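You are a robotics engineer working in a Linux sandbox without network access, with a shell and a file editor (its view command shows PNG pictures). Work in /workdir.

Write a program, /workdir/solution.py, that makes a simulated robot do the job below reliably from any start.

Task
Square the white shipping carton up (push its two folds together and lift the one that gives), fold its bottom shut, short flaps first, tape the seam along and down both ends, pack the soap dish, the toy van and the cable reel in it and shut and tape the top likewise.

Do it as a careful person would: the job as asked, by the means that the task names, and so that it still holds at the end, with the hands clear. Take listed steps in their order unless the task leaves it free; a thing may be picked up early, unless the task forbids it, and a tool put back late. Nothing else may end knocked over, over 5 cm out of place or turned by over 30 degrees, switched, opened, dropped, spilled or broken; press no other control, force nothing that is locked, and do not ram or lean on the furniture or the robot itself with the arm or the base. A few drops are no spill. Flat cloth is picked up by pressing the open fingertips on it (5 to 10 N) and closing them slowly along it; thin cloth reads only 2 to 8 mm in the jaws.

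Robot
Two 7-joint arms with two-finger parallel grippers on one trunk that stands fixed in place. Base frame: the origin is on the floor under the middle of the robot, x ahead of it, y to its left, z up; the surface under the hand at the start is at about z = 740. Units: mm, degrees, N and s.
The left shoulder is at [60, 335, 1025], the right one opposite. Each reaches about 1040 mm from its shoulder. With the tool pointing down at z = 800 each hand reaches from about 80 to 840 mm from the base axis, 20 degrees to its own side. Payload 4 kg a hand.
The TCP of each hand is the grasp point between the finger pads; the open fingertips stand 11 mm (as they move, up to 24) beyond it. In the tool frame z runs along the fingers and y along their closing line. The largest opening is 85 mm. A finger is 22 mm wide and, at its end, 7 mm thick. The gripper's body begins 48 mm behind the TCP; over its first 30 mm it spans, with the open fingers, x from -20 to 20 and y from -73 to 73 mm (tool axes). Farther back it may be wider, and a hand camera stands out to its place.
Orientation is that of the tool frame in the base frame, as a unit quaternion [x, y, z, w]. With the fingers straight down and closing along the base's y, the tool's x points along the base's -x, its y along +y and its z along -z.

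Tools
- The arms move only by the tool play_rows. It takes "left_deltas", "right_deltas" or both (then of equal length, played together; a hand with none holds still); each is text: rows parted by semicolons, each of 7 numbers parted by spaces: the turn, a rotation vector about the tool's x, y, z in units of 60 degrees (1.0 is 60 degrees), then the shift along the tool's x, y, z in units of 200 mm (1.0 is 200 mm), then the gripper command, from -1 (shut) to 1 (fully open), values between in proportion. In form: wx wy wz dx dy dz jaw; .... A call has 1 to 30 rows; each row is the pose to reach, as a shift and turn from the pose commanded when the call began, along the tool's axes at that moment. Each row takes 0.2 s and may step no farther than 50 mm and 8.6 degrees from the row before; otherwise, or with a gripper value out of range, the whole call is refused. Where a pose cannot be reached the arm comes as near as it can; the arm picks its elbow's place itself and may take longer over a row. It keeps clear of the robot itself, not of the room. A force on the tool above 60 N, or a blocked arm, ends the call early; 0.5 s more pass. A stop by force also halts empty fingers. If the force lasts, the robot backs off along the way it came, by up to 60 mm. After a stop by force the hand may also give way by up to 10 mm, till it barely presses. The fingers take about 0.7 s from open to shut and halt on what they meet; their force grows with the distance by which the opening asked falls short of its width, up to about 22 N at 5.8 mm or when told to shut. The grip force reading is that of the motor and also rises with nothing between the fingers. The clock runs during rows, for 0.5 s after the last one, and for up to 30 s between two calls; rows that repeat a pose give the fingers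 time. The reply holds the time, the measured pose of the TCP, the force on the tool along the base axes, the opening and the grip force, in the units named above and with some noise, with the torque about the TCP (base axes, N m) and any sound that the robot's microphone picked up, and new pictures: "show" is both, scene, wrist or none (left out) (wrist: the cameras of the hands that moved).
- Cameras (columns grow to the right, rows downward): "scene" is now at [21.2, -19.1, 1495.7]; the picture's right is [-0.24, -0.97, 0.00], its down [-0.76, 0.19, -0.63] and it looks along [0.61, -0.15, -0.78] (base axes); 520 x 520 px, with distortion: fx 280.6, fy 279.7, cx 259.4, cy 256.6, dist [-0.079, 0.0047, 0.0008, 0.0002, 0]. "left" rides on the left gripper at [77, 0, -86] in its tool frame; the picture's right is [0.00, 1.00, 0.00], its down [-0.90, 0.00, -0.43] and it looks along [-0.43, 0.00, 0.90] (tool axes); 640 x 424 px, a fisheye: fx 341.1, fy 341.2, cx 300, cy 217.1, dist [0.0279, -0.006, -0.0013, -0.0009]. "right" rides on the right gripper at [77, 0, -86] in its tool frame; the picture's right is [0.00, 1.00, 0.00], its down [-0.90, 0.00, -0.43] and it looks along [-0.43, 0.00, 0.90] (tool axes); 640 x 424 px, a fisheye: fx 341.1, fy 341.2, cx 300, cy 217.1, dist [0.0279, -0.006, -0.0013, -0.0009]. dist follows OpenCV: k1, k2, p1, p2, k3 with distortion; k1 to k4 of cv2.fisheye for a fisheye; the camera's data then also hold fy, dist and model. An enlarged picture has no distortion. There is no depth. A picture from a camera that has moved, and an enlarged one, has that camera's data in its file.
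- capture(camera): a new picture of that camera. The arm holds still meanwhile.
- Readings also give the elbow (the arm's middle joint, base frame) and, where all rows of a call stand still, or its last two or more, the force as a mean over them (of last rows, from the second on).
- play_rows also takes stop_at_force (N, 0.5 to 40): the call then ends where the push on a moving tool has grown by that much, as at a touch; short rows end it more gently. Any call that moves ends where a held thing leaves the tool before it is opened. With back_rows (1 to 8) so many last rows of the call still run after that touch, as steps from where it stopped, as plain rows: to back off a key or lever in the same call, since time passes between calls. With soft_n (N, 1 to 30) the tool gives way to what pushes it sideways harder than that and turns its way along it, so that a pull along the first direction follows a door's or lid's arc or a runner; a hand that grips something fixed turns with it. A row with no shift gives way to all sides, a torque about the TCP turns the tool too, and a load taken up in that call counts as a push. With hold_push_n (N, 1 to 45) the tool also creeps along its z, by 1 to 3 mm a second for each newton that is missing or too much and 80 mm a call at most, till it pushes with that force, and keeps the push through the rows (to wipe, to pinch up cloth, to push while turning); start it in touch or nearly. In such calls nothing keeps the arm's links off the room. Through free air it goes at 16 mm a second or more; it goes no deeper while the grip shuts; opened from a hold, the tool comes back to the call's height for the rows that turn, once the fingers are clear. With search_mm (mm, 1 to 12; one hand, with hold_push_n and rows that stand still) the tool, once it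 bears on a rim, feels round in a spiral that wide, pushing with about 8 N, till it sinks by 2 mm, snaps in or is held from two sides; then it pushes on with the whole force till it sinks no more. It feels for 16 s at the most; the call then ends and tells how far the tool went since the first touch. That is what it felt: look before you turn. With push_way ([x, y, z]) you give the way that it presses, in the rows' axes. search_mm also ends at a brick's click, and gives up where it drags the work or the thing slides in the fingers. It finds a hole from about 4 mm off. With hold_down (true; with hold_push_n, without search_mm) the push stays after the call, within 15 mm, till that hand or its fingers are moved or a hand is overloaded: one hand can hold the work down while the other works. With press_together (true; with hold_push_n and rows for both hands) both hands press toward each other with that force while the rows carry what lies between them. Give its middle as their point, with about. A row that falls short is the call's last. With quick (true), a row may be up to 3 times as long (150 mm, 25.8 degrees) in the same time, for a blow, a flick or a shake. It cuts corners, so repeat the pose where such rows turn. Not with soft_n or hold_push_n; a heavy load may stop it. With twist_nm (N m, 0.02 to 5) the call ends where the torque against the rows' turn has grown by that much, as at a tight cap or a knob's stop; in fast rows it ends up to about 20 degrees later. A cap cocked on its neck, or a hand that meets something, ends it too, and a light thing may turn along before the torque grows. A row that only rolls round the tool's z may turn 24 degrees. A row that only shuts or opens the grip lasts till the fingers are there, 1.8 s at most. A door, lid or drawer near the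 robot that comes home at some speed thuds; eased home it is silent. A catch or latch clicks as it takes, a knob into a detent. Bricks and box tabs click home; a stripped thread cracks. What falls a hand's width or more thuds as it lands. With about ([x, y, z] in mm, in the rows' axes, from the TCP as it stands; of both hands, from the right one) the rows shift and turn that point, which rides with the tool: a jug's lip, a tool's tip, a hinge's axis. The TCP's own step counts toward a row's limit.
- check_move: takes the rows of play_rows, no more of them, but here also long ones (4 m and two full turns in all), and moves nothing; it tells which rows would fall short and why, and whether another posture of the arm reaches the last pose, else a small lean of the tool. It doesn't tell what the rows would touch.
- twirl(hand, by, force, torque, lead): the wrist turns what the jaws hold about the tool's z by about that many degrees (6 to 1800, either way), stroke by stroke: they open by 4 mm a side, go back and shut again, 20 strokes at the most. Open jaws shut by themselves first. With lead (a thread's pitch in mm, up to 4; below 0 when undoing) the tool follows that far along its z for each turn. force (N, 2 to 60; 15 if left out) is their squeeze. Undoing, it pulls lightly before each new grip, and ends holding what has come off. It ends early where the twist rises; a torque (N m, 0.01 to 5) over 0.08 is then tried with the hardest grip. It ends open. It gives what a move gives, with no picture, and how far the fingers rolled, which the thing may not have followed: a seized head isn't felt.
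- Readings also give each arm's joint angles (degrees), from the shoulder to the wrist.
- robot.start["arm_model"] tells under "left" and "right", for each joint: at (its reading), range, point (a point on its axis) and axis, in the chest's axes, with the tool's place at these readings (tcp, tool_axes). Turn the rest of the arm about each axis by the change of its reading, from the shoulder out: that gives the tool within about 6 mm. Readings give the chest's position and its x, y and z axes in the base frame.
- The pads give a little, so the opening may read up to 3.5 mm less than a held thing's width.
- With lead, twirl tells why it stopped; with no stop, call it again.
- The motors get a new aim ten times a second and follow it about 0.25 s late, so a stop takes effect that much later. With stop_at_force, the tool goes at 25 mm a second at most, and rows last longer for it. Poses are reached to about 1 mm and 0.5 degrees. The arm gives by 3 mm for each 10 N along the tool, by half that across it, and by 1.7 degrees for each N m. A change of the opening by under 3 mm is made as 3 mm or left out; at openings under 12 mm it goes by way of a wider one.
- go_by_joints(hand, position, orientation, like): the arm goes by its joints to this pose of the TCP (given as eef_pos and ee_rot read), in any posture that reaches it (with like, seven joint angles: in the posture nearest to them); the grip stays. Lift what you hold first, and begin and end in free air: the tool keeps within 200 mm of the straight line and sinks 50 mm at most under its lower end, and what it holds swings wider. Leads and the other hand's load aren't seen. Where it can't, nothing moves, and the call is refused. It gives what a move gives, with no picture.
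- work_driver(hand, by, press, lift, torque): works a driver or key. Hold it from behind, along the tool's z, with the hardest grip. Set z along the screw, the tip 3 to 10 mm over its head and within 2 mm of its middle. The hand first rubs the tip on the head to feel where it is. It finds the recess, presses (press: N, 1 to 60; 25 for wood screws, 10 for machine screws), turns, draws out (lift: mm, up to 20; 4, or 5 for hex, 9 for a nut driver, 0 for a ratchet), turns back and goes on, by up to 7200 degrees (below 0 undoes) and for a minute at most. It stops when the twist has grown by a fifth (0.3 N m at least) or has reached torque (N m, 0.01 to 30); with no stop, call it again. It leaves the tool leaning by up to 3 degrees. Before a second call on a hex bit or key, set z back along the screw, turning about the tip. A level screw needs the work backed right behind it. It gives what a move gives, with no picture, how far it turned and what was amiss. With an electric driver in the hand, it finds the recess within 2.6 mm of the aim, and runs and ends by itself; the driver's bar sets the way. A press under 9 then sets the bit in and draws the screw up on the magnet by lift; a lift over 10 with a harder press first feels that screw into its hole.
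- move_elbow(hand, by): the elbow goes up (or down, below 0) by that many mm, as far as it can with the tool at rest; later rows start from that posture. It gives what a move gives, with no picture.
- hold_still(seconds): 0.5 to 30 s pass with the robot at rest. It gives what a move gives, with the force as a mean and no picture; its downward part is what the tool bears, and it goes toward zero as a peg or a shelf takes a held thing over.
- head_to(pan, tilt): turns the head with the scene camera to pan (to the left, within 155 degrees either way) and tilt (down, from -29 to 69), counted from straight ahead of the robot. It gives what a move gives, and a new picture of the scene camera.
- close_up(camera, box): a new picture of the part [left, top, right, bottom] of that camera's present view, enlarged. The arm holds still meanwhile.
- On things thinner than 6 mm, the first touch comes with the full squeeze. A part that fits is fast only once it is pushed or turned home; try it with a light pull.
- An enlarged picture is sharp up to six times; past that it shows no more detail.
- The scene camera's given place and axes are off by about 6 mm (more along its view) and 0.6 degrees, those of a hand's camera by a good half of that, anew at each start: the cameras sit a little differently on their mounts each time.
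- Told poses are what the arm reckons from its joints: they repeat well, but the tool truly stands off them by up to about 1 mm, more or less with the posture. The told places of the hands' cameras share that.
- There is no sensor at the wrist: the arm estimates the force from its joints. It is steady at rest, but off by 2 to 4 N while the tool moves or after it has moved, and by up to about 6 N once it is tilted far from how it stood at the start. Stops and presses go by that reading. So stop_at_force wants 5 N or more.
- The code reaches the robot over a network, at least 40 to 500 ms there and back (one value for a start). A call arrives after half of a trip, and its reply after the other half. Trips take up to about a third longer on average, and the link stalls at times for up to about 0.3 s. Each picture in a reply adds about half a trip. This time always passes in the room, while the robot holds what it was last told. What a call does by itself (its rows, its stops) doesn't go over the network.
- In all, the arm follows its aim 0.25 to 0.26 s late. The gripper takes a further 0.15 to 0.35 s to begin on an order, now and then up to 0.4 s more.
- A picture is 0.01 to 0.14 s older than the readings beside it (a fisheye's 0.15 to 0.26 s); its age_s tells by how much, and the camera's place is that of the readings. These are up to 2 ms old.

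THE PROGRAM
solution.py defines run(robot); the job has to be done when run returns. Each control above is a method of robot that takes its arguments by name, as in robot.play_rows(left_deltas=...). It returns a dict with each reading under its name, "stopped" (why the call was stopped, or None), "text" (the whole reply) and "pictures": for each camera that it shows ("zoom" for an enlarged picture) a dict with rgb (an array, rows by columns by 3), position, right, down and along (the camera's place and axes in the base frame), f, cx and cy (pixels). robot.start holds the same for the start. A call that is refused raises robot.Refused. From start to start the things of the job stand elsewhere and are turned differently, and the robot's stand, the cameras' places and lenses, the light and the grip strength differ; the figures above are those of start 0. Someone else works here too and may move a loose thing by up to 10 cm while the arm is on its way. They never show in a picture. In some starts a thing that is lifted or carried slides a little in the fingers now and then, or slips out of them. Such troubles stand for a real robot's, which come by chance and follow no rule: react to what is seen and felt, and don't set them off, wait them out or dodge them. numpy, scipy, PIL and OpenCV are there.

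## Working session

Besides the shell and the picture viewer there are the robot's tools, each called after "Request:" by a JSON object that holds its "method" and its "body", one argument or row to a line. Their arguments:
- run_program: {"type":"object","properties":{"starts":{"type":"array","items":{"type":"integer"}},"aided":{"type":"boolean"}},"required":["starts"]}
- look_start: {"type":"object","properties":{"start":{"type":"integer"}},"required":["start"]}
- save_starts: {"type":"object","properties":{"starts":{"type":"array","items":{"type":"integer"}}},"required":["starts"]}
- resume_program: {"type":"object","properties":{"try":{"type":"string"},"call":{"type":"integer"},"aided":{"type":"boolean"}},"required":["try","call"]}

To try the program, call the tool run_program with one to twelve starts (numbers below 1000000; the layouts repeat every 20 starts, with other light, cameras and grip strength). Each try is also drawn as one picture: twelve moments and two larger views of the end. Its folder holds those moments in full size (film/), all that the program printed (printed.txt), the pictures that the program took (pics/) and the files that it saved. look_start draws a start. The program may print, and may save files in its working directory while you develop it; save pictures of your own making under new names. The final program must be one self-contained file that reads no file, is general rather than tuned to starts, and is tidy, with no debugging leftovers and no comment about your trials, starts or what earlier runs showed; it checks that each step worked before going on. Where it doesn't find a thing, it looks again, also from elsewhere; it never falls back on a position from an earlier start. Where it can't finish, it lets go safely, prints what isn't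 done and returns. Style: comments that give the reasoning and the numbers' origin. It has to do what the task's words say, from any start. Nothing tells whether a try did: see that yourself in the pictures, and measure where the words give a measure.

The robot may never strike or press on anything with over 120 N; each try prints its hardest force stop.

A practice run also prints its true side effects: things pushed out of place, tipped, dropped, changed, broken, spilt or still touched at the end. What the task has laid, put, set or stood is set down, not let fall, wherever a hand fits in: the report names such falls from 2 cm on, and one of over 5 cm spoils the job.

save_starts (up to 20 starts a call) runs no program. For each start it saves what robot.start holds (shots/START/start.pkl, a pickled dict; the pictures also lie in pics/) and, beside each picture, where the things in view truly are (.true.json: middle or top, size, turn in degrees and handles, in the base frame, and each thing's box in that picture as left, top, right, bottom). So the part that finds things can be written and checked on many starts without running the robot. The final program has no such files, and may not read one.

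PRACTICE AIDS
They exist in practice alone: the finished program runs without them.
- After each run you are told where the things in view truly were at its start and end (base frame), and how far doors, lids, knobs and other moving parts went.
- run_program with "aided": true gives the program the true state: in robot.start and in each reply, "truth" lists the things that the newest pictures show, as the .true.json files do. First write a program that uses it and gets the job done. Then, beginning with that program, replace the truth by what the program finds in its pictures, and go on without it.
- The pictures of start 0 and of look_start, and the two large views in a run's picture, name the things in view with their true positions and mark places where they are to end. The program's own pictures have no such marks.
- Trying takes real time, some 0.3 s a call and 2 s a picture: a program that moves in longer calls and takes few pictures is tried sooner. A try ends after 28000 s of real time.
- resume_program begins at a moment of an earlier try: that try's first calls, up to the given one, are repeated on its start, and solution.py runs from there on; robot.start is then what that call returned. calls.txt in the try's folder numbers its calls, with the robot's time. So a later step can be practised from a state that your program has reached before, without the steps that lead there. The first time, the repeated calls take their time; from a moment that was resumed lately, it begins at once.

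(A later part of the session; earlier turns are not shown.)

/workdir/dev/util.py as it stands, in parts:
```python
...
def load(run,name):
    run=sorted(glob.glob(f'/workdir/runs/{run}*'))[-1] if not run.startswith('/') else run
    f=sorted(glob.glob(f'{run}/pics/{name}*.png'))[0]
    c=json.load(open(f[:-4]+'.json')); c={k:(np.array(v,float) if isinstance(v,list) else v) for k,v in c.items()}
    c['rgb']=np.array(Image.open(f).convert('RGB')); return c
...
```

View /tmp/m.png

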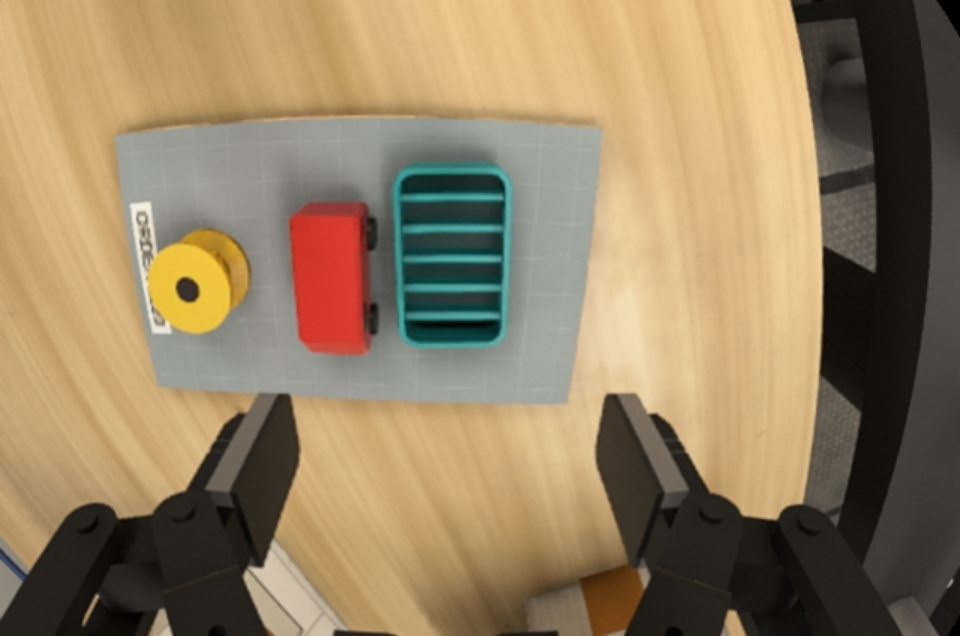

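```bash
cd /workdir; for s in 16 0; do sed -n '/== 4 /,/== 5/p' runs/041_start$s/log.txt | tail -8 | cut -c1-250; done; sed -n '69,78p' runs/041_start16/calls.txt | cut -c1-150; ls runs/041_start16/film; python3 - <<'E'
import pickle,cv2,numpy as np
a=[p['rgb'] for n in (15,19) for p in pickle.load(open(f'/workdir/runs/041_start16/loc{n:03d}.pkl','rb'))['pics']]
cv2.imwrite('/tmp/m.png',np.hstack([np.array(x)[:,:,::-1] for x in a]))
for n in (15,16,19):
    t=pickle.load(open(f'/workdir/runs/041_start16/loc{n:03d}.pkl','rb'))['truth']; print({k:(v.get('centre') or v.get('top'),v.get('now')) for k,v in t.items() if 'inside' in k or 'bottom' in k})
E
```

```text
  LOC 15 Box 121.5 90 0 2 guess [390 60 42] seen [393.9 55.7 43.0] 0.54 err [1.5 -1.9 -0.0]
71 t159 fold_long_flaps | L p[340 117 986] e[-2.1 3.2 -0.7] F[-3.8 6.8 -2.4] M[-0.1 0.3 0.1] w0 q[-9 2 -44 119 -2 45 -139] | R p[440 4 985] e[3.2 -3.6 -0.5] F[4.2 -4.7 0.1] M[0.0 -0.3 0.1] w0 q[30 31 -5 78 -13 74 -78]
72 t159 fold_long_flaps | L p[342 113 984] e[-2.8 3.2 -1.0] F[-3.9 6.9 1.8] M[-0.0 0.4 -0.1] w0 q[-10 2 -44 120 -4 43 -138] | R p[438 7 984] e[4.4 -4.0 0.2] F[5.4 -4.7 1.0] M[-0.1 -0.2 0.1] w0 q[29 31 -5 78 -14 74 -77]
73 t160 fold_long_flaps | L p[347 108 982] e[-2.1 2.6 -0.1] F[-2.2 6.2 -0.4] M[-0.4 0.2 -0.0] w0 q[-10 2 -44 121 -4 40 -138] | R p[434 12 983] e[3.0 -3.3 1.0] F[4.5 -3.8 1.6] M[0.0 -0.1 0.1] w0 q[28 32 -6 78 -15 74 -77]
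74 t163 fold_long_flaps | L p[368 84 940] e[0.6 -0.2 2.2] F[1.8 0.7 6.2] M[0.2 0.1 0.3] w0 q[-3 9 -41 129 3 20 -143] | R p[412 37 946] e[0.3 1.4 9.5] F[-1.1 0.0 16.6] M[-0.0 0.1 0.3] w0 q[26 35 -9 83 -22 68 -72]
76 t176 fold_long_flaps | L p[330 127 1004] e[-0.6 1.2 0.1] F[3.1 0.0 1.3] M[0.1 0.3 -0.2] w0 q[-12 -6 -39 123 -15 44 -124] | R p[449 -6 1003] e[0.3 -0.3 -0.2] F[0.1 0.6 2.2] M[0.1 0.1 0.0] w0 q[25 32 -6 75 -16 78 -74]
-- done 4 call 77 t176 bbf=38 fbf=53 lbf=90 lw=87 rbf=90 
== 5 tape the bottom
  LOC 15 Box 121.5 90 0 2 guess [420 60 42] seen [420.9 58.5 42.2] 0.59 err [0.4 -0.2 -0.8]
73 t166 fold_long_flaps | L p[369 116 985] e[-2.5 3.0 -0.9] F[-5.1 5.8 -1.5] M[0.0 0.1 0.0] w0 q[-2 6 -36 116 -0 45 -142] | R p[470 4 986] e[3.0 -3.7 0.2] F[5.0 -4.6 0.8] M[-0.3 -0.0 -0.0] w0 q[22 35 -16 72 -6 76 -82]
74 t167 fold_long_flaps | L p[373 113 984] e[-2.4 3.0 -1.1] F[-4.3 6.4 -0.2] M[0.0 0.1 -0.0] w0 q[-2 6 -36 116 -1 44 -141] | R p[468 7 984] e[3.7 -4.3 0.2] F[4.1 -5.7 0.5] M[-0.1 -0.1 -0.1] w0 q[22 36 -16 72 -6 76 -82]
75 t167 fold_long_flaps | L p[377 108 982] e[-1.8 1.7 -0.4] F[-3.2 3.9 0.5] M[0.0 0.2 0.1] w0 q[-2 6 -36 117 -1 41 -141] | R p[463 12 982] e[2.7 -2.9 0.4] F[3.2 -4.8 0.5] M[0.0 0.0 -0.1] w0 q[21 36 -17 72 -8 75 -81]
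76 t170 fold_long_flaps | L p[398 85 941] e[0.1 0.3 3.7] F[-2.3 2.4 7.1] M[0.2 0.1 0.2] w0 q[-1 12 -36 124 2 22 -143] | R p[443 34 942] e[1.2 -1.0 4.7] F[1.2 -3.9 5.6] M[0.0 -0.1 -0.1] w0 q[19 39 -20 78 -13 68 -77]
78 t183 fold_long_flaps | L p[360 126 1004] e[-0.4 0.5 0.0] F[1.7 0.6 0.6] M[0.1 0.1 0.0] w0 q[-10 -1 -37 120 -11 43 -129] | R p[479 -6 1004] e[0.1 -0.6 0.4] F[-0.4 0.3 -0.6] M[-0.1 -0.0 -0.1] w0 q[18 36 -17 68 -10 80 -78]
-- done 4 call 79 t183 bbf=51 fbf=51 lbf=90 lw=87 rbf=90 
== 5 tape the bottom
69 155.4 s capture
70 155.6 s capture
71 158.6 s play_rows
72 159.4 s play_rows
73 160.2 s play_rows
74 162.9 s play_rows
75 173.5 s hold_still
76 176.0 s play_rows
77 176.1 s capture
78 178.9 s play_rows
00_0s.png
01_46s.png
02_108s.png
03_173s.png
04_284s.png
05_388s.png
06_501s.png
07_622s.png
08_766s.png
09_787s.png
10_874s.png
11_922s.png
{'inside': ([395.0, 60.0, 906.0], None), 'left bottom flap': ([440.0, 104.0, 909.0], 88.6), 'right bottom flap': ([345.0, 11.0, 908.0], 90.0), 'front bottom flap': ([346.0, 112.0, 948.0], 0.0), 'back bottom flap': ([439.0, 3.0, 948.0], 0.0)}
{'front bottom flap': ([346.0, 114.0, 934.0], 52.7), 'back bottom flap': ([405.0, 41.0, 940.0], 38.2), 'left bottom flap': ([420.0, 126.0, 909.0], 89.5), 'right bottom flap': ([326.0, 33.0, 908.0], 90.0), 'inside': ([375.0, 82.0, 906.0], None)}
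{'front bottom flap': ([346.0, 114.0, 934.0], 52.7), 'back bottom flap': ([405.0, 41.0, 940.0], 38.2), 'left bottom flap': ([420.0, 126.0, 909.0], 89.5), 'right bottom flap': ([326.0, 33.0, 908.0], 90.0), 'inside': ([375.0, 82.0, 906.0], None)}
```

View /tmp/m.png

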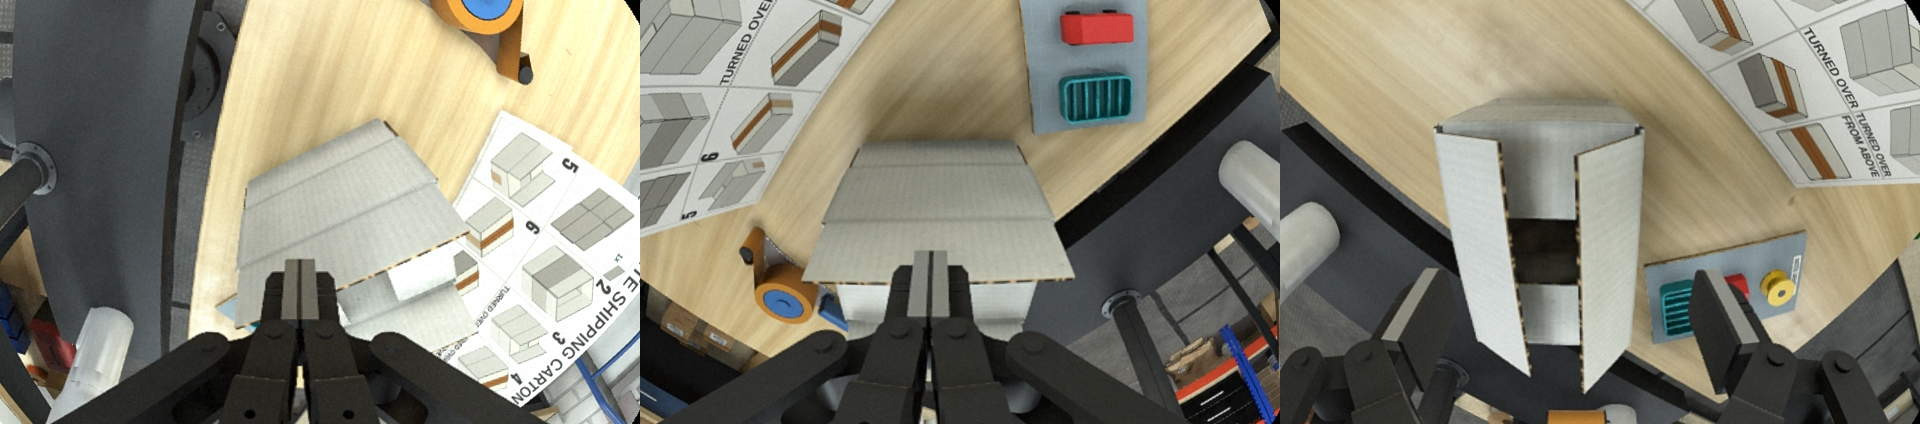

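```bash
cd /workdir; grep -h -B1 "fold_long_flaps" runs/04[01]_start*/log.txt | grep -E "p\[[0-9]+ [0-9]+ (94[0-9]|93[0-9]|87[0-9]|86[0-9])\]" | grep fold_long | sed -E 's/.*L p\[[^]]*\] e\[[^ ]* [^ ]* ([^]]*)\].*R p\[[^]]*\] e\[[^ ]* [^ ]* ([^]]*)\].*/\1\/\2/' | tr '\n' ' '; echo; grep -h "fold_short_flaps" runs/04[01]_start*/log.txt | awk 'NR%2==1' | sed -E 's/.*L p\[[^]]*\] e(\[[^]]*\]).*R p\[[^]]*\] e(\[[^]]*\]).*/\1\2/' | tr '\n' ' '; echo; grep -h "lower |" runs/041_start*/log.txt | sed -E 's/.*p(\[[^]]*\]).*w([0-9]+).*/\1w\2/' | tr '\n' ' '; echo; for s in 0 4 7 10 13 16; do echo -n "S$s "; grep -h "TEXT.*heard\| roll \| cut \|^== " runs/041_start$s/log.txt | sed -E 's/.*heard: //; s/^[0-9]+ t[0-9]+ roll.*/./; s/^[0-9]+ t[0-9]+ cut.*/c/; s/^== (5|14) .*/|/; s/^==.*//; s/rip/R/g; s/snap/S/; s/, //g' | tr -d '\n'; echo; done
```

```text
3.1/4.9 3.7/4.3 3.6/4.6 3.6/4.7 4.1/5.9 3.1/4.8 3.7/4.7 3.5/4.8 0.2/0.8 3.2/3.7 3.3/4.8 3.6/2.9 0.5/-0.1 2.2/9.5 2.9/3.9 -0.2/-0.7 3.4/3.4 3.7/5.1 
[0.3 -2.4 1.8][0.3 2.2 2.6] [-0.2 -3.0 1.6][-0.3 2.6 1.9] [0.1 -1.8 2.6][0.5 2.3 2.3] [-0.2 -2.1 2.1][-0.8 2.6 1.5] [0.0 -2.2 1.9][0.4 2.5 2.4] [-0.4 -1.9 2.5][0.5 2.3 3.3] [-0.2 -1.8 2.0][1.2 2.8 2.7] [0.0 -2.0 1.8][-0.7 3.3 2.1] [0.8 -2.4 1.9][0.1 2.6 2.4] [0.4 -2.8 2.0][0.2 3.0 1.6] [0.1 -2.4 1.9][-0.5 2.5 2.8] [0.4 -2.9 2.4][-0.1 1.5 3.0] [0.3 -1.6 2.4][0.0 2.5 1.9] [0.1 -1.6 1.5][0.7 2.7 2.4] [-0.8 -3.3 1.6][-0.3 2.1 2.2] [0.1 -1.5 2.7][0.8 1.9 2.3] 
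[471 78 771]w54 [471 134 782]w39 [471 105 786]w39 [445 165 774]w48 [476 27 772]w54 [471 67 772]w54 [471 123 778]w32 [472 95 774]w32 [447 156 774]w48 [470 78 772]w54 [471 133 777]w32 [471 105 774]w32 [446 166 774]w48 
S0 |......R.R.R.......R.R.R.R.RR.R.R.R.R.R.........R.R.R.cSc|.......R.R.R........R.R.R.R.RR.R.R.R.R.R.......R.R.R.cSc
S4 |.....R.R.R......R.R.R.R.R.RR.R.R.R.R.R....R.R.R.cSc
S7 |......R.R.R.....R.R.R.R.R.RR.R.R.R.R.R......R.R.R.cSc
S10 |.....R.R.R.......R.R.R.R.R.RR.R.R.R.R.........R.R.R.cSc
S13 |..........R.R....R.R.R.R.RR.R.R.R.R.R.........R.R.R.cSc|.....R.R.R....R.R.R.R.R.RR.R.R.R.R.R.....R.R.R.cSc
S16 |.....R.R.R........R.R.R.R.R.RR.R.R.R.R.R.....R.R.R.cSc|........R.R.R........R.R.R.R.R.RR.R.R.R.R.....R.R.R.cSc
```

```bash
cd /workdir && wc -l src/*.py && cat src/a_geom.py src/b_things.py src/c_vision.py
```

```text
   73 src/a_geom.py
  109 src/b_things.py
  155 src/c_vision.py
  212 src/d_motion.py
   60 src/e_scene.py
  293 src/f_carton.py
  259 src/g_tape.py
  119 src/h_pack.py
   93 src/i_job.py
 1373 total
"""Square up a flat carton, shut and tape its bottom, pack it, shut and tape its top.

Units are mm, degrees, N and s, in the base frame. A thing's place on the table is
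(x, y, heading). The carton is headed along its seams, toward the left hand's end.
"""
import re
from collections import namedtuple
from contextlib import suppress
from functools import partial

import cv2
import numpy as np
from scipy.spatial.transform import Rotation

X, Y, Z = np.eye(3)
HANDS = ("left", "right")
TABLE = 740.0       # nominal height; where a millimetre counts it is felt for


class Trouble(Exception):
    """A step did not work."""


class OutOfReach(Trouble):
    """An arm fell short of a pose."""


# ---------------------------------------------------------------- geometry

def vec(*parts):
    return np.array(parts, float)


def unit(v):
    return v / np.linalg.norm(v, axis=-1, keepdims=True)


def cos_sin(degrees):
    return np.cos(np.radians(degrees)), np.sin(np.radians(degrees))


def wrap(degrees, period=360):
    return (degrees + period / 2) % period - period / 2


def heading(degrees):
    return vec(*cos_sin(degrees), 0)


def heading_of(v):
    return np.degrees(np.arctan2(v[1], v[0]))


def turn_by(rotation_vector):
    return Rotation.from_rotvec(np.radians(rotation_vector)).as_matrix()


def turn_of(matrix):
    return np.degrees(Rotation.from_matrix(matrix).as_rotvec())


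def tool_axes(z, x):
    """Tool frame with the fingers along z and the camera's side toward x."""
    z = unit(z)
    x = unit(x - z * (x @ z))
    return np.column_stack([x, np.cross(z, x), z])


def table_frame(place):
    """Origin on the table, the heading, and the direction to its left."""
    return vec(place[0], place[1], TABLE), heading(place[2]), heading(place[2] + 90)


# ---------------------------------------------------------------- the things

def block(xs, ys, zs):
    return np.array([(x, y, z) for x in xs for y in ys for z in zs], float)


def drum(x, y, radius, zs):
    return np.array([vec(x, y, z) + radius * heading(a) for a in range(0, 360, 30) for z in zs])


class Thing:
    """A coloured shape: convex solids in a frame that stands on the table."""

    spacing = 14        # between the outline's probes
    enough = 0.45       # share of the outline that has to lie on an edge

    def __init__(self, name, colour, shape, turns=range(-24, 25, 6)):
        self.name, self.colour, self.shape = name, colour, shape
        self.turns = turns

    def variants(self, guess):
        """The places at a guessed spot that a search begins with."""
        return [vec(*guess[:2], guess[2] + turn, *guess[3:]) for turn in self.turns]

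    def solids(self, place):
        origin, along, across = table_frame(place)
        return [origin + solid @ [along, across, Z] for solid in self.shape]


# The carton measures 200 x 140 x 100, in 4 mm card, with 70 mm flaps. From its centre:
END, SIDE = 102.0, 72.0                 # the middle of an end wall and of a long wall
CARD = 1.5                              # from there to the card's face
SHORT_HINGE, LONG_HINGE = 47.5, 51.5    # the creases of the short and of the long flaps
FLAP = 70.0
SHUT, OPEN = LONG_HINGE + 2, LONG_HINGE + FLAP      # a shut end, the rim of an open one


class Tube(Thing):
    """The carton before it is square: it lies on a long wall, with its flaps out.

    Its place is that of this wall, headed along it toward the left fold. The place's
    fourth number is the angle in that fold: 2 when flat, 90 when square.
    """

    spacing = 25
    centre = SIDE + CARD

    def __init__(self):
        super().__init__("carton", "white", None)

    def variants(self, guess):
        return [vec(*guess[:2], guess[2] + turn, angle)
                for turn in self.turns for angle in (2, 25, 45, 65, 80, 90)]

    def solids(self, place):
        c, s = cos_sin(place[3])
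        rise = vec(-2 * SIDE * c, 0, 2 * SIDE * s)
        wall = block((-100, END), (-OPEN, OPEN), (1, 4))
        self.shape = [np.vstack([wall, wall + rise])]
        return super().solids(place)


class Lying(Thing):
    """The square carton on a long wall. Its bottom end, open or shut, faces the robot."""

    spacing = 25
    centre = SIDE + CARD    # above the table

    def __init__(self, bottom):
        super().__init__("carton", "white", [
            block((-END - CARD, END + CARD), (-OPEN, bottom), (0, 2 * self.centre))])


class Box(Thing):
    """The standing carton: the height of its centre, and how far the short and the
    long flaps of its upper end are folded in (0 is upright, 90 shut)."""

    spacing = 20
    enough = 0.3        # from close by, much of it shows against the white leaflet

    def __init__(self, centre, short, long):
        self.centre, self.short, self.long = centre, short, long
        shape = [block((-END - CARD, END + CARD), (-SIDE - CARD, SIDE + CARD),
                       (0, centre + LONG_HINGE))]
        for out, span, half, hinge, angle in ((X, Y * SIDE, END, SHORT_HINGE, short),
                                              (Y, X * END, SIDE, LONG_HINGE, long)):
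            c, s = cos_sin(angle)
            shape += [np.array([side * out * (half - r * s) + Z * (centre + hinge + r * c) + corner
                                for r in (0, FLAP) for corner in (-span, span)])
                      for side in (-1, 1) if angle < 90]
        super().__init__("carton", "white", shape)


# The gun lies on its side. Its frame is at the middle of its bounding box, 29 mm up,
# with x from the handle to the roller. Its handle and the roll's hub are blue.
GUN_HALF = 29
GUN = Thing("tape gun", "blue", [block((-153, -26), (-27, -7), (17, 41)),
                                 drum(38, 9.5, 37, (52, 54))], range(0, 360, 8))

# The goods lie on a board, and are headed along their length.
BOARD = 9
DISH = Thing("soap dish", "teal", [block((-44, 44), (-26, 26), (BOARD + 2, BOARD + 22))],
             range(0, 180, 15))
VAN = Thing("toy van", "red", [np.vstack([block((-38, 38), (-16, 16), (BOARD + 6, BOARD + 22)),
                                          block((-30, 30), (-16, 16), (BOARD + 36,))])],
            range(0, 180, 15))
REEL = Thing("cable reel", "yellow", [drum(0, 0, 24.5, (BOARD, BOARD + 30))], (0,))


# ---------------------------------------------------------------- vision
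# Every thing is found the same way: the outline that its shape would have in a picture
# is slid over a map of the thing's colour, coarsely at first, then edge by edge.

def ramp(value, low, high):
    return np.clip((value - low) / (high - low), 0, 1)


class View:
    """A picture, its camera, and maps of how well each pixel matches each colour."""

    def __init__(self, picture):
        self.camera = picture
        self.eye = np.asarray(picture["position"], float)
        self.axes = np.array([picture[k] for k in ("right", "down", "along")], float)
        rgb = cv2.GaussianBlur(np.asarray(picture["rgb"], np.float32), (0, 0), 0.7)
        red, green, blue = np.log(rgb + 8).transpose(2, 0, 1)
        # Log ratios don't change with shading. The wooden table, the warmest of the
        # large surfaces, serves as the reference for each camera's cast and gain.
        rg, gb, light = red - green, green - blue, rgb.max(axis=2)
        warmth = gb + rg / 2
        wood = light > 0.55 * np.percentile(light, 90)
        likely = wood & (gb > 0.1) & (gb < 0.65) & (rg > -0.05) & (rg < 0.35)
        wood = likely if likely.sum() > 500 else wood
        wood = wood & (abs(warmth - np.percentile(warmth[wood], 75)) < 0.08)
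        rg, gb = rg - np.median(rg[wood]), gb - np.median(gb[wood])
        warmth, light = gb + rg / 2, light / np.median(light[wood])
        # Each colour's limits lie about midway between it and its nearest neighbour.
        self.maps = {
            "wood": (abs(warmth) < 0.17) & (light > 0.4),
            "white": ramp(-warmth, 0.08, 0.23) * ramp(light, 0.4, 0.55) * ramp(rg, -0.45, -0.3),
            "blue": ramp(-rg - gb, 0.55, 0.85) * ramp(-gb, 0.36, 0.46),
            "teal": ramp(-rg, 0.35, 0.65) * ramp(abs(gb + 0.27), 0.24, 0.15),
            "red": ramp(rg, 0.4, 0.75) * ramp(gb, 0.2, 0.05),
            "yellow": ramp(gb, 0.12, 0.4) * ramp(rg, 0.2, 0.1) * ramp(rg, -0.35, -0.22),
            "brown": ramp(warmth, 0.03, 0.17),
        }

    def pixels(self, points):
        """Where points show in the picture, by OpenCV's two lens models."""
        camera, k = self.camera, self.camera["dist"]
        x, y, z = np.moveaxis((points - self.eye) @ self.axes.T, -1, 0)
        if camera.get("model") == "fisheye":
            radius = np.hypot(x, y) + 1e-9
            t = np.arctan2(radius, z)
            t2 = t * t
            scale = t * (1 + t2 * (k[0] + t2 * (k[1] + t2 * (k[2] + t2 * k[3])))) / radius
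            a, b = x * scale, y * scale
        else:
            a, b = x / np.maximum(z, 1), y / np.maximum(z, 1)
            r2 = np.minimum(a * a + b * b, 3)
            gain = 1 + r2 * (k[0] + r2 * (k[1] + r2 * k[4]))
            a, b = (a * gain + 2 * k[2] * a * b + k[3] * (r2 + 2 * a * a),
                    b * gain + k[2] * (r2 + 2 * b * b) + 2 * k[3] * a * b)
        return camera["cx"] + camera["f"] * a, camera["cy"] + camera["fy"] * b

    def sample(self, colour, points):
        """The colour's map at a 2-D array of points; NaN outside the picture."""
        columns, rows = self.pixels(points)
        return cv2.remap(self.maps[colour].astype(np.float32), columns.astype(np.float32),
                         rows.astype(np.float32), cv2.INTER_LINEAR, borderValue=np.nan)


def outline(view, solids, spacing):
    """Points on the outline of some convex solids, as the view sees them.

    Returns the points, their outward directions, and the weights that make the points
    out of the solids' corners (so that they can follow a change of the shape).
    """
    corners = np.vstack(solids)
    sight = tool_axes(corners.mean(axis=0) - view.eye, view.axes[0])

    def flatten(points):
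        seen = (points - view.eye) @ sight
        return (1000 * seen[:, :2] / np.maximum(seen[:, 2:], 1)).astype(np.float32)

    flat, first, hulls, weights, edges = flatten(corners), 0, [], [], []
    for solid in solids:
        ring = first + cv2.convexHull(flat[first:first + len(solid)], returnPoints=False)[:, 0]
        first += len(solid)
        hulls.append(flat[ring])
        for i, j in zip(ring, np.roll(ring, -1)):
            count = max(1, round(np.linalg.norm(corners[j] - corners[i]) / spacing))
            for t in (np.arange(count) + 0.5) / count:
                weights.append(np.zeros(len(corners)))
                weights[-1][[i, j]] = 1 - t, t
                edges.append(corners[j] - corners[i])
    weights = np.array(weights)
    points = weights @ corners
    outward = unit(np.cross(edges, points - view.eye))
    free = np.array([all(cv2.pointPolygonTest(hull, tuple(map(float, p)), False) < 0
                         for hull in hulls) for p in flatten(points + 5 * outward)])
    return points[free], outward[free], weights[free]


def search(views, thing, guess, reach):
    """The place within reach of a guess at which the outline best parts the thing's
    colour from its surroundings. Probes 7 mm to either side bridge the 10 mm grid."""
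    steps = np.arange(-reach, reach + 1, 10.0)
    shifts = np.array([(x, y, 0) for x in steps for y in steps])
    best, found = -1, guess
    for place in thing.variants(guess):
        score = np.zeros(len(shifts))
        for view in views:
            points, outward, _ = outline(view, thing.solids(place), thing.spacing)
            inner, outer = (view.sample(thing.colour, shifts[:, None] + points + side * outward)
                            for side in (-7, 7))
            score += np.nan_to_num(inner - outer).mean(axis=1)
        if score.max() > best:
            best, found = score.max(), place
            found[:2] += shifts[score.argmax(), :2]
    return found


def refine(views, thing, place):
    """Least-squares fit of the outline to the edges next to it.

    Returns the place, and the share of the outline in view that lies on an edge.
    """
    place = np.array(place, float)
    for window in (14, 10, 7, 7):
        offsets = np.arange(-window - 2, window + 3.0)
        corners = np.vstack(thing.solids(place))
        moves = [np.vstack(thing.solids(place + d)) - corners for d in np.eye(len(place))]
        slopes, errors, in_view = [], [], 0
        for view in views:
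            points, outward, weights = outline(view, thing.solids(place), thing.spacing / 2)
            profile = view.sample(thing.colour,
                                  points[:, None] + offsets[:, None] * outward[:, None])
            seen = ~np.isnan(profile).any(axis=1)
            fall = np.nan_to_num(profile[:, :-4] - profile[:, 4:])
            peak = np.maximum(fall - 0.8 * fall.max(axis=1, keepdims=True), 0) + 1e-9
            edge = seen & (fall.max(axis=1) > 0.35)
            errors.append((peak @ offsets[2:-2] / peak.sum(axis=1))[edge])
            slopes.append(np.stack([(weights @ m * outward).sum(axis=1) for m in moves], 1)[edge])
            in_view += seen.sum()
        slopes, errors = np.vstack(slopes), np.concatenate(errors)
        change = np.zeros(len(place))
        for _ in range(5):      # stray edges lose their weight; what no edge shows stays put
            trusted = slopes.T / (1 + ((errors - slopes @ change) / 4) ** 2)
            change = np.linalg.solve(trusted @ slopes + 0.3 * np.eye(len(place)), trusted @ errors)
        place += change
    return place, (abs(errors - slopes @ change) < 5).sum() / max(in_view, 20)


def fit(views, thing, guess, reach):
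    return refine(views, thing, search(views, thing, guess, reach))


def locate(views, thing, guess, reach):
    """The thing's place within reach of a guess, or None if the views don't show it."""
    place, share = fit(views, thing, guess, reach)
    return place if share > thing.enough else None
```

```bash
cd /workdir && cat src/d_motion.py src/e_scene.py
```

```text
# ---------------------------------------------------------------- motion

Pose = namedtuple("Pose", "position axes opening")      # of a hand's TCP

SHOULDER = {"left": vec(60, 335, 1025), "right": vec(60, -335, 1025)}
HIGH = TABLE + 310      # here the fingers clear the open carton (243) and the leaflet (265)
PAD = 11                # half a finger's width
ROW_TIME, ROW_TURN, ROWS = 0.2, 8.3, 30     # the limits of play_rows, less a margin
# The elbow up and outward, away from the other arm. The two arms' joints read alike.
USUAL_JOINTS = (-38, 8, -32, 92, 4, 84, 0)


def fingertip(opening):
    """How far the fingertips stand beyond the TCP. They swing on links of 57 mm."""
    return np.sqrt(57 ** 2 - max(opening / 2 - 6.3, 0) ** 2) - 33


def tips_at(point, axes, opening=0, edge=0):
    """The pose with the fingertips at a point: their middle, or with edge = +1 or -1
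    their edge on the camera's side or on the other."""
    return Pose(point - axes @ vec(edge * PAD, 0, fingertip(opening)), axes, opening)


def leaning(toward, tilt, camera):
    """Tool axes: fingers down, the wrist leaning one way, the camera on a given side."""
    c, s = cos_sin(tilt)
    return tool_axes(-Z * c - toward * s, camera)


def moved(pose, by):
    return pose._replace(position=pose.position + by)


def all_moved(poses, by):
    return {hand: moved(pose, by) for hand, pose in poses.items()}


def camera_side(hand, point, wanted):
    """The heading next to the wanted one that a hand's camera can take at a point.
    The last joint meets its stops where the camera faces the arm's own shoulder."""
    off = wrap(wanted - heading_of(SHOULDER[hand] - point))
    return wanted + np.copysign(max(0, 35 - abs(off)), off)


def between(start, end, speed, roll=0):
    """A function from 0..1 to the poses on the way, and the rows that the way needs.
    Of the two ways to roll the hand about its fingers it takes the one nearer to roll."""
    _, _, z, w = Rotation.from_matrix(start.axes.T @ end.axes).as_quat()
    roll += wrap(np.degrees(2 * np.arctan2(z, w)) - roll)
    swing = turn_of(start.axes.T @ end.axes @ turn_by(-roll * Z))
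    shift = end.position - start.position
    rows = max(np.linalg.norm(shift) / (speed * ROW_TIME),
               np.hypot(np.linalg.norm(swing), roll) / ROW_TURN)

    def pose_at(t):
        axes = start.axes @ turn_by(t * swing) @ turn_by(t * roll * Z)
        return Pose(start.position + t * shift, axes, end.opening)

    return pose_at, max(1, int(np.ceil(rows - 1e-3)))


class Hands:
    """Moves the hands from pose to pose, and keeps the robot's latest readings."""

    def __init__(self, robot):
        self.robot, self.readings = robot, dict(robot.start)
        self.aim = {hand: self.pose(hand) for hand in HANDS}    # as last commanded
        self.laden = set()      # the hands that hold something in their jaws
        self.heard = ""         # all sounds so far

    def call(self, control, **arguments):
        try:
            reply = getattr(self.robot, control)(**arguments)
        except self.robot.Refused as refusal:
            raise Trouble(f"{control} was refused: {refusal}") from refusal
        self.readings.update(reply)
        self.heard += "".join(re.findall(r"heard:(.*)", reply["text"]))
        return reply

    def read(self, hand, name):
        return np.array(self.readings[f"{hand}_{name}"], float)

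    def pose(self, hand):
        axes = Rotation.from_quat(self.read(hand, "ee_rot")).as_matrix()
        return Pose(self.read(hand, "eef_pos"), axes, float(self.read(hand, "grip_width")))

    def held_back(self, hand):
        """How far the hand stands off its aim. The arm is a spring of about 1.6 N/mm."""
        return self.read(hand, "eef_pos") - self.aim[hand].position

    def resync(self, hand):
        self.aim[hand] = self.pose(hand)._replace(opening=self.aim[hand].opening)

    def wait(self, seconds):
        self.call("hold_still", seconds=seconds)

    def look(self, *cameras):
        self.wait(0.5)      # a picture is up to 0.26 s older than its camera's place
        return [View(self.call("capture", camera=name)["pictures"][name]) for name in cameras]

    def rows_through(self, stations):
        used = [hand for hand in HANDS if any(hand in s for s in stations if isinstance(s, dict))]
        rows, speed = [{hand: self.aim[hand] for hand in used}], 200
        for station in stations:
            if isinstance(station, dict):
                ways = {hand: between(pose, station.get(hand, pose), speed)
                        for hand, pose in rows[-1].items()}
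                count = max(needed for _, needed in ways.values())
                rows += [{hand: pose_at((k + 1) / count) for hand, (pose_at, _) in ways.items()}
                         for k in range(count)]
            else:
                speed = station
        return rows[1:]

    def deltas(self, hand, rows):
        start = self.aim[hand]
        return ";".join(" ".join(f"{value:.5f}" for value in (
            *turn_of(start.axes.T @ row[hand].axes) / 60,
            *(row[hand].position - start.position) @ start.axes / 200,
            np.clip(row[hand].opening / 42.5 - 1, -1, 1))) for row in rows)

    def go(self, *stations, **options):
        """Moves through stations, each a dict of poses by hand. A number among them sets
        the speed in mm/s from there on. Returns whether stop_at_force ended the move."""
        rows = self.rows_through(stations)
        while rows:
            batch = rows[:ROWS]
            deltas = {f"{hand}_deltas": self.deltas(hand, batch) for hand in batch[0]}
            reply = self.call("play_rows", **deltas, **options)
            self.aim.update(batch[-1])
            stop = reply["stopped"] or "".join(re.findall(r".*out of reach.*", reply["text"]))
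            if not stop:
                rows = rows[ROWS:]
                continue
            for hand in HANDS:      # a stop makes the measured poses the commanded ones
                self.resync(hand)
            if "as much as was asked" in stop:
                return True
            if "left the tool" not in stop:
                raise (OutOfReach if "out of reach" in stop else Trouble)(stop)
            if any(f"{hand} hand" in stop for hand in self.laden):
                raise Trouble(stop)
            # Half-open fingers that stop pressing on card are taken for a lost grip.
            rows = self.rows_through(rows[int(re.search(r"row (\d+)", stop)[1]) - 1:])
        return False

    def grip(self, hand, opening):
        """Opens or shuts a hand, and returns the opening that it came to."""
        self.go({hand: self.aim[hand]._replace(opening=opening)})
        self.wait(0.5)
        return self.pose(hand).opening

    def swing_to(self, hand, pose, joints):
        """Goes by the joints, in the posture next to the given one."""
        self.call("go_by_joints", hand=hand, position=pose.position.tolist(), like=list(joints),
                  orientation=Rotation.from_matrix(pose.axes).as_quat().tolist())
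        self.aim[hand] = pose._replace(opening=self.aim[hand].opening)

    def roll_needed(self, hand, goal):
        """The roll to a pose that doesn't take the camera past the last joint's stops."""
        def rolled(pose, elbow):
            x, y, _ = (elbow - pose.position) @ pose.axes
            return -heading_of((x, y)) % 360

        usual_elbow = SHOULDER[hand] * vec(2.5, 1.15, 1.3)      # above it, a little out
        return rolled(goal, usual_elbow) - rolled(self.aim[hand], self.read(hand, "elbow"))

    def travel(self, goals, height=HIGH):
        """Takes the hands up to a safe height, across, and down to their goals."""
        def lifted(pose, more=0):
            return moved(pose, Z * max(0, height + more - pose.position[2]))

        if all(np.linalg.norm(goal.position - self.aim[hand].position) < 30
               for hand, goal in goals.items()):
            height = TABLE
        up = {hand: lifted(self.aim[hand]) for hand in goals}
        ways = {hand: between(up[hand], lifted(goal), 235, self.roll_needed(hand, goal))
                for hand, goal in goals.items()}
        count = max(needed for _, needed in ways.values())
        across = [{hand: pose_at((k + 1) / count) for hand, (pose_at, _) in ways.items()}
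                  for k in range(count)]
        try:
            self.go(240, up, *across, goals)
        except OutOfReach:      # a joint has met its stop; by the joints a hand may sink 50 mm
            for hand, goal in goals.items():
                joints = self.read(hand, "joint angles").tolist()
                self.swing_to(hand, lifted(self.aim[hand], 50), joints)
                self.swing_to(hand, lifted(goal, 50), USUAL_JOINTS)
            self.go(240, goals)
        # After a stop the robot's own aim isn't quite known. In free air it shows.
        for hand in goals:
            askew = np.linalg.norm(turn_of(self.pose(hand).axes.T @ self.aim[hand].axes))
            if np.linalg.norm(self.held_back(hand)) > 2.5 or askew > 1.5:
                self.wait(0.5)
                self.resync(hand)
                self.go({hand: goals[hand]})

    def park(self, *hands):
        """Out of the head camera's way and of each other's, and in the usual posture."""
        spots = {"left": vec(400, 430, HIGH + 50), "right": vec(400, -330, HIGH + 50)}
        goals = {hand: Pose(spots[hand], tool_axes(-Z, X), self.aim[hand].opening)
                 for hand in hands}
        self.travel(goals)
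        for hand in hands:
            if abs(self.read(hand, "joint angles") - USUAL_JOINTS)[:3].max() > 30:
                self.swing_to(hand, goals[hand], USUAL_JOINTS)

    def retreat(self):
        """Draws both hands back along their fingers, which frees them from any contact."""
        self.go(60, {hand: moved(pose, -40 * pose.axes[:, 2]) for hand, pose in self.aim.items()})


# ---------------------------------------------------------------- keeping track of things

class Scene:
    """Finds things, and checks before each grasp that they are still where they were."""

    def __init__(self, hands):
        self.hands = hands
        self.views = []         # from the hands, at the last approach

    def overview(self, pan=5):
        self.hands.park(*(hand for hand in HANDS if hand not in self.hands.laden))
        self.hands.call("head_to", pan=pan, tilt=58)
        return self.hands.look("scene")

    def find(self, thing, guess, reach=280):
        """Looks with the head: ahead, to either side, and then together with the hands."""
        for pan in (5, 30, -25):
            place = locate(self.overview(pan), thing, guess, reach)
            if place is not None:
                return place
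        hand = "left" if guess[1] > 0 else "right"
        if hand not in self.hands.laden:
            above = vec(np.clip(guess[0], 380, 560), guess[1], TABLE + 380)
            self.hands.travel({hand: Pose(above, tool_axes(-Z, X), 85)})
            place = locate(self.hands.look(hand), thing, guess, reach)
        if place is None:
            raise Trouble(f"the {thing.name} is not to be seen")
        return place

    def approach(self, thing, place, stance):
        """Brings hands to stance(place), and returns the place that their cameras show.
        If the thing has been moved meanwhile, the hands follow it."""
        for _ in range(5):
            poses = stance(place)
            self.hands.travel(poses)
            self.views = self.hands.look(*poses)
            seen = locate(self.views, thing, place, 120)
            if seen is not None and np.linalg.norm(seen[:2] - place[:2]) < 25:
                return seen
            place = self.find(thing, place, 150) if seen is None else seen
        raise Trouble(f"the {thing.name} does not stay in one place")


def clutter(view, flat_place, points):
    """Which points of the table are taken by anything but the flat carton."""
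    origin, along, across = table_frame(flat_place)
    on_carton = ((abs((points - origin) @ along + SIDE) < END + SIDE + 12)
                 & (abs((points - origin) @ across) < OPEN + 12))
    return ~on_carton & ~(view.sample("wood", points) > 0.5)


def free_spot(view, flat_place, wanted, xs, ys, room):
    """Of the spots at xs and ys, the one next to the wanted one that has bare table
    round it. Room is (to the front, to the back, to either side)."""
    spots = block(xs, ys, (TABLE,))
    patch = block(range(-room[0], room[1] + 1, 10), range(-room[2], room[2] + 1, 10), (0,))
    taken = clutter(view, flat_place, spots[:, None] + patch).mean(axis=1)
    return spots[np.argmin(3000 * taken + np.linalg.norm(spots[:, :2] - wanted, axis=1)), :2]
```

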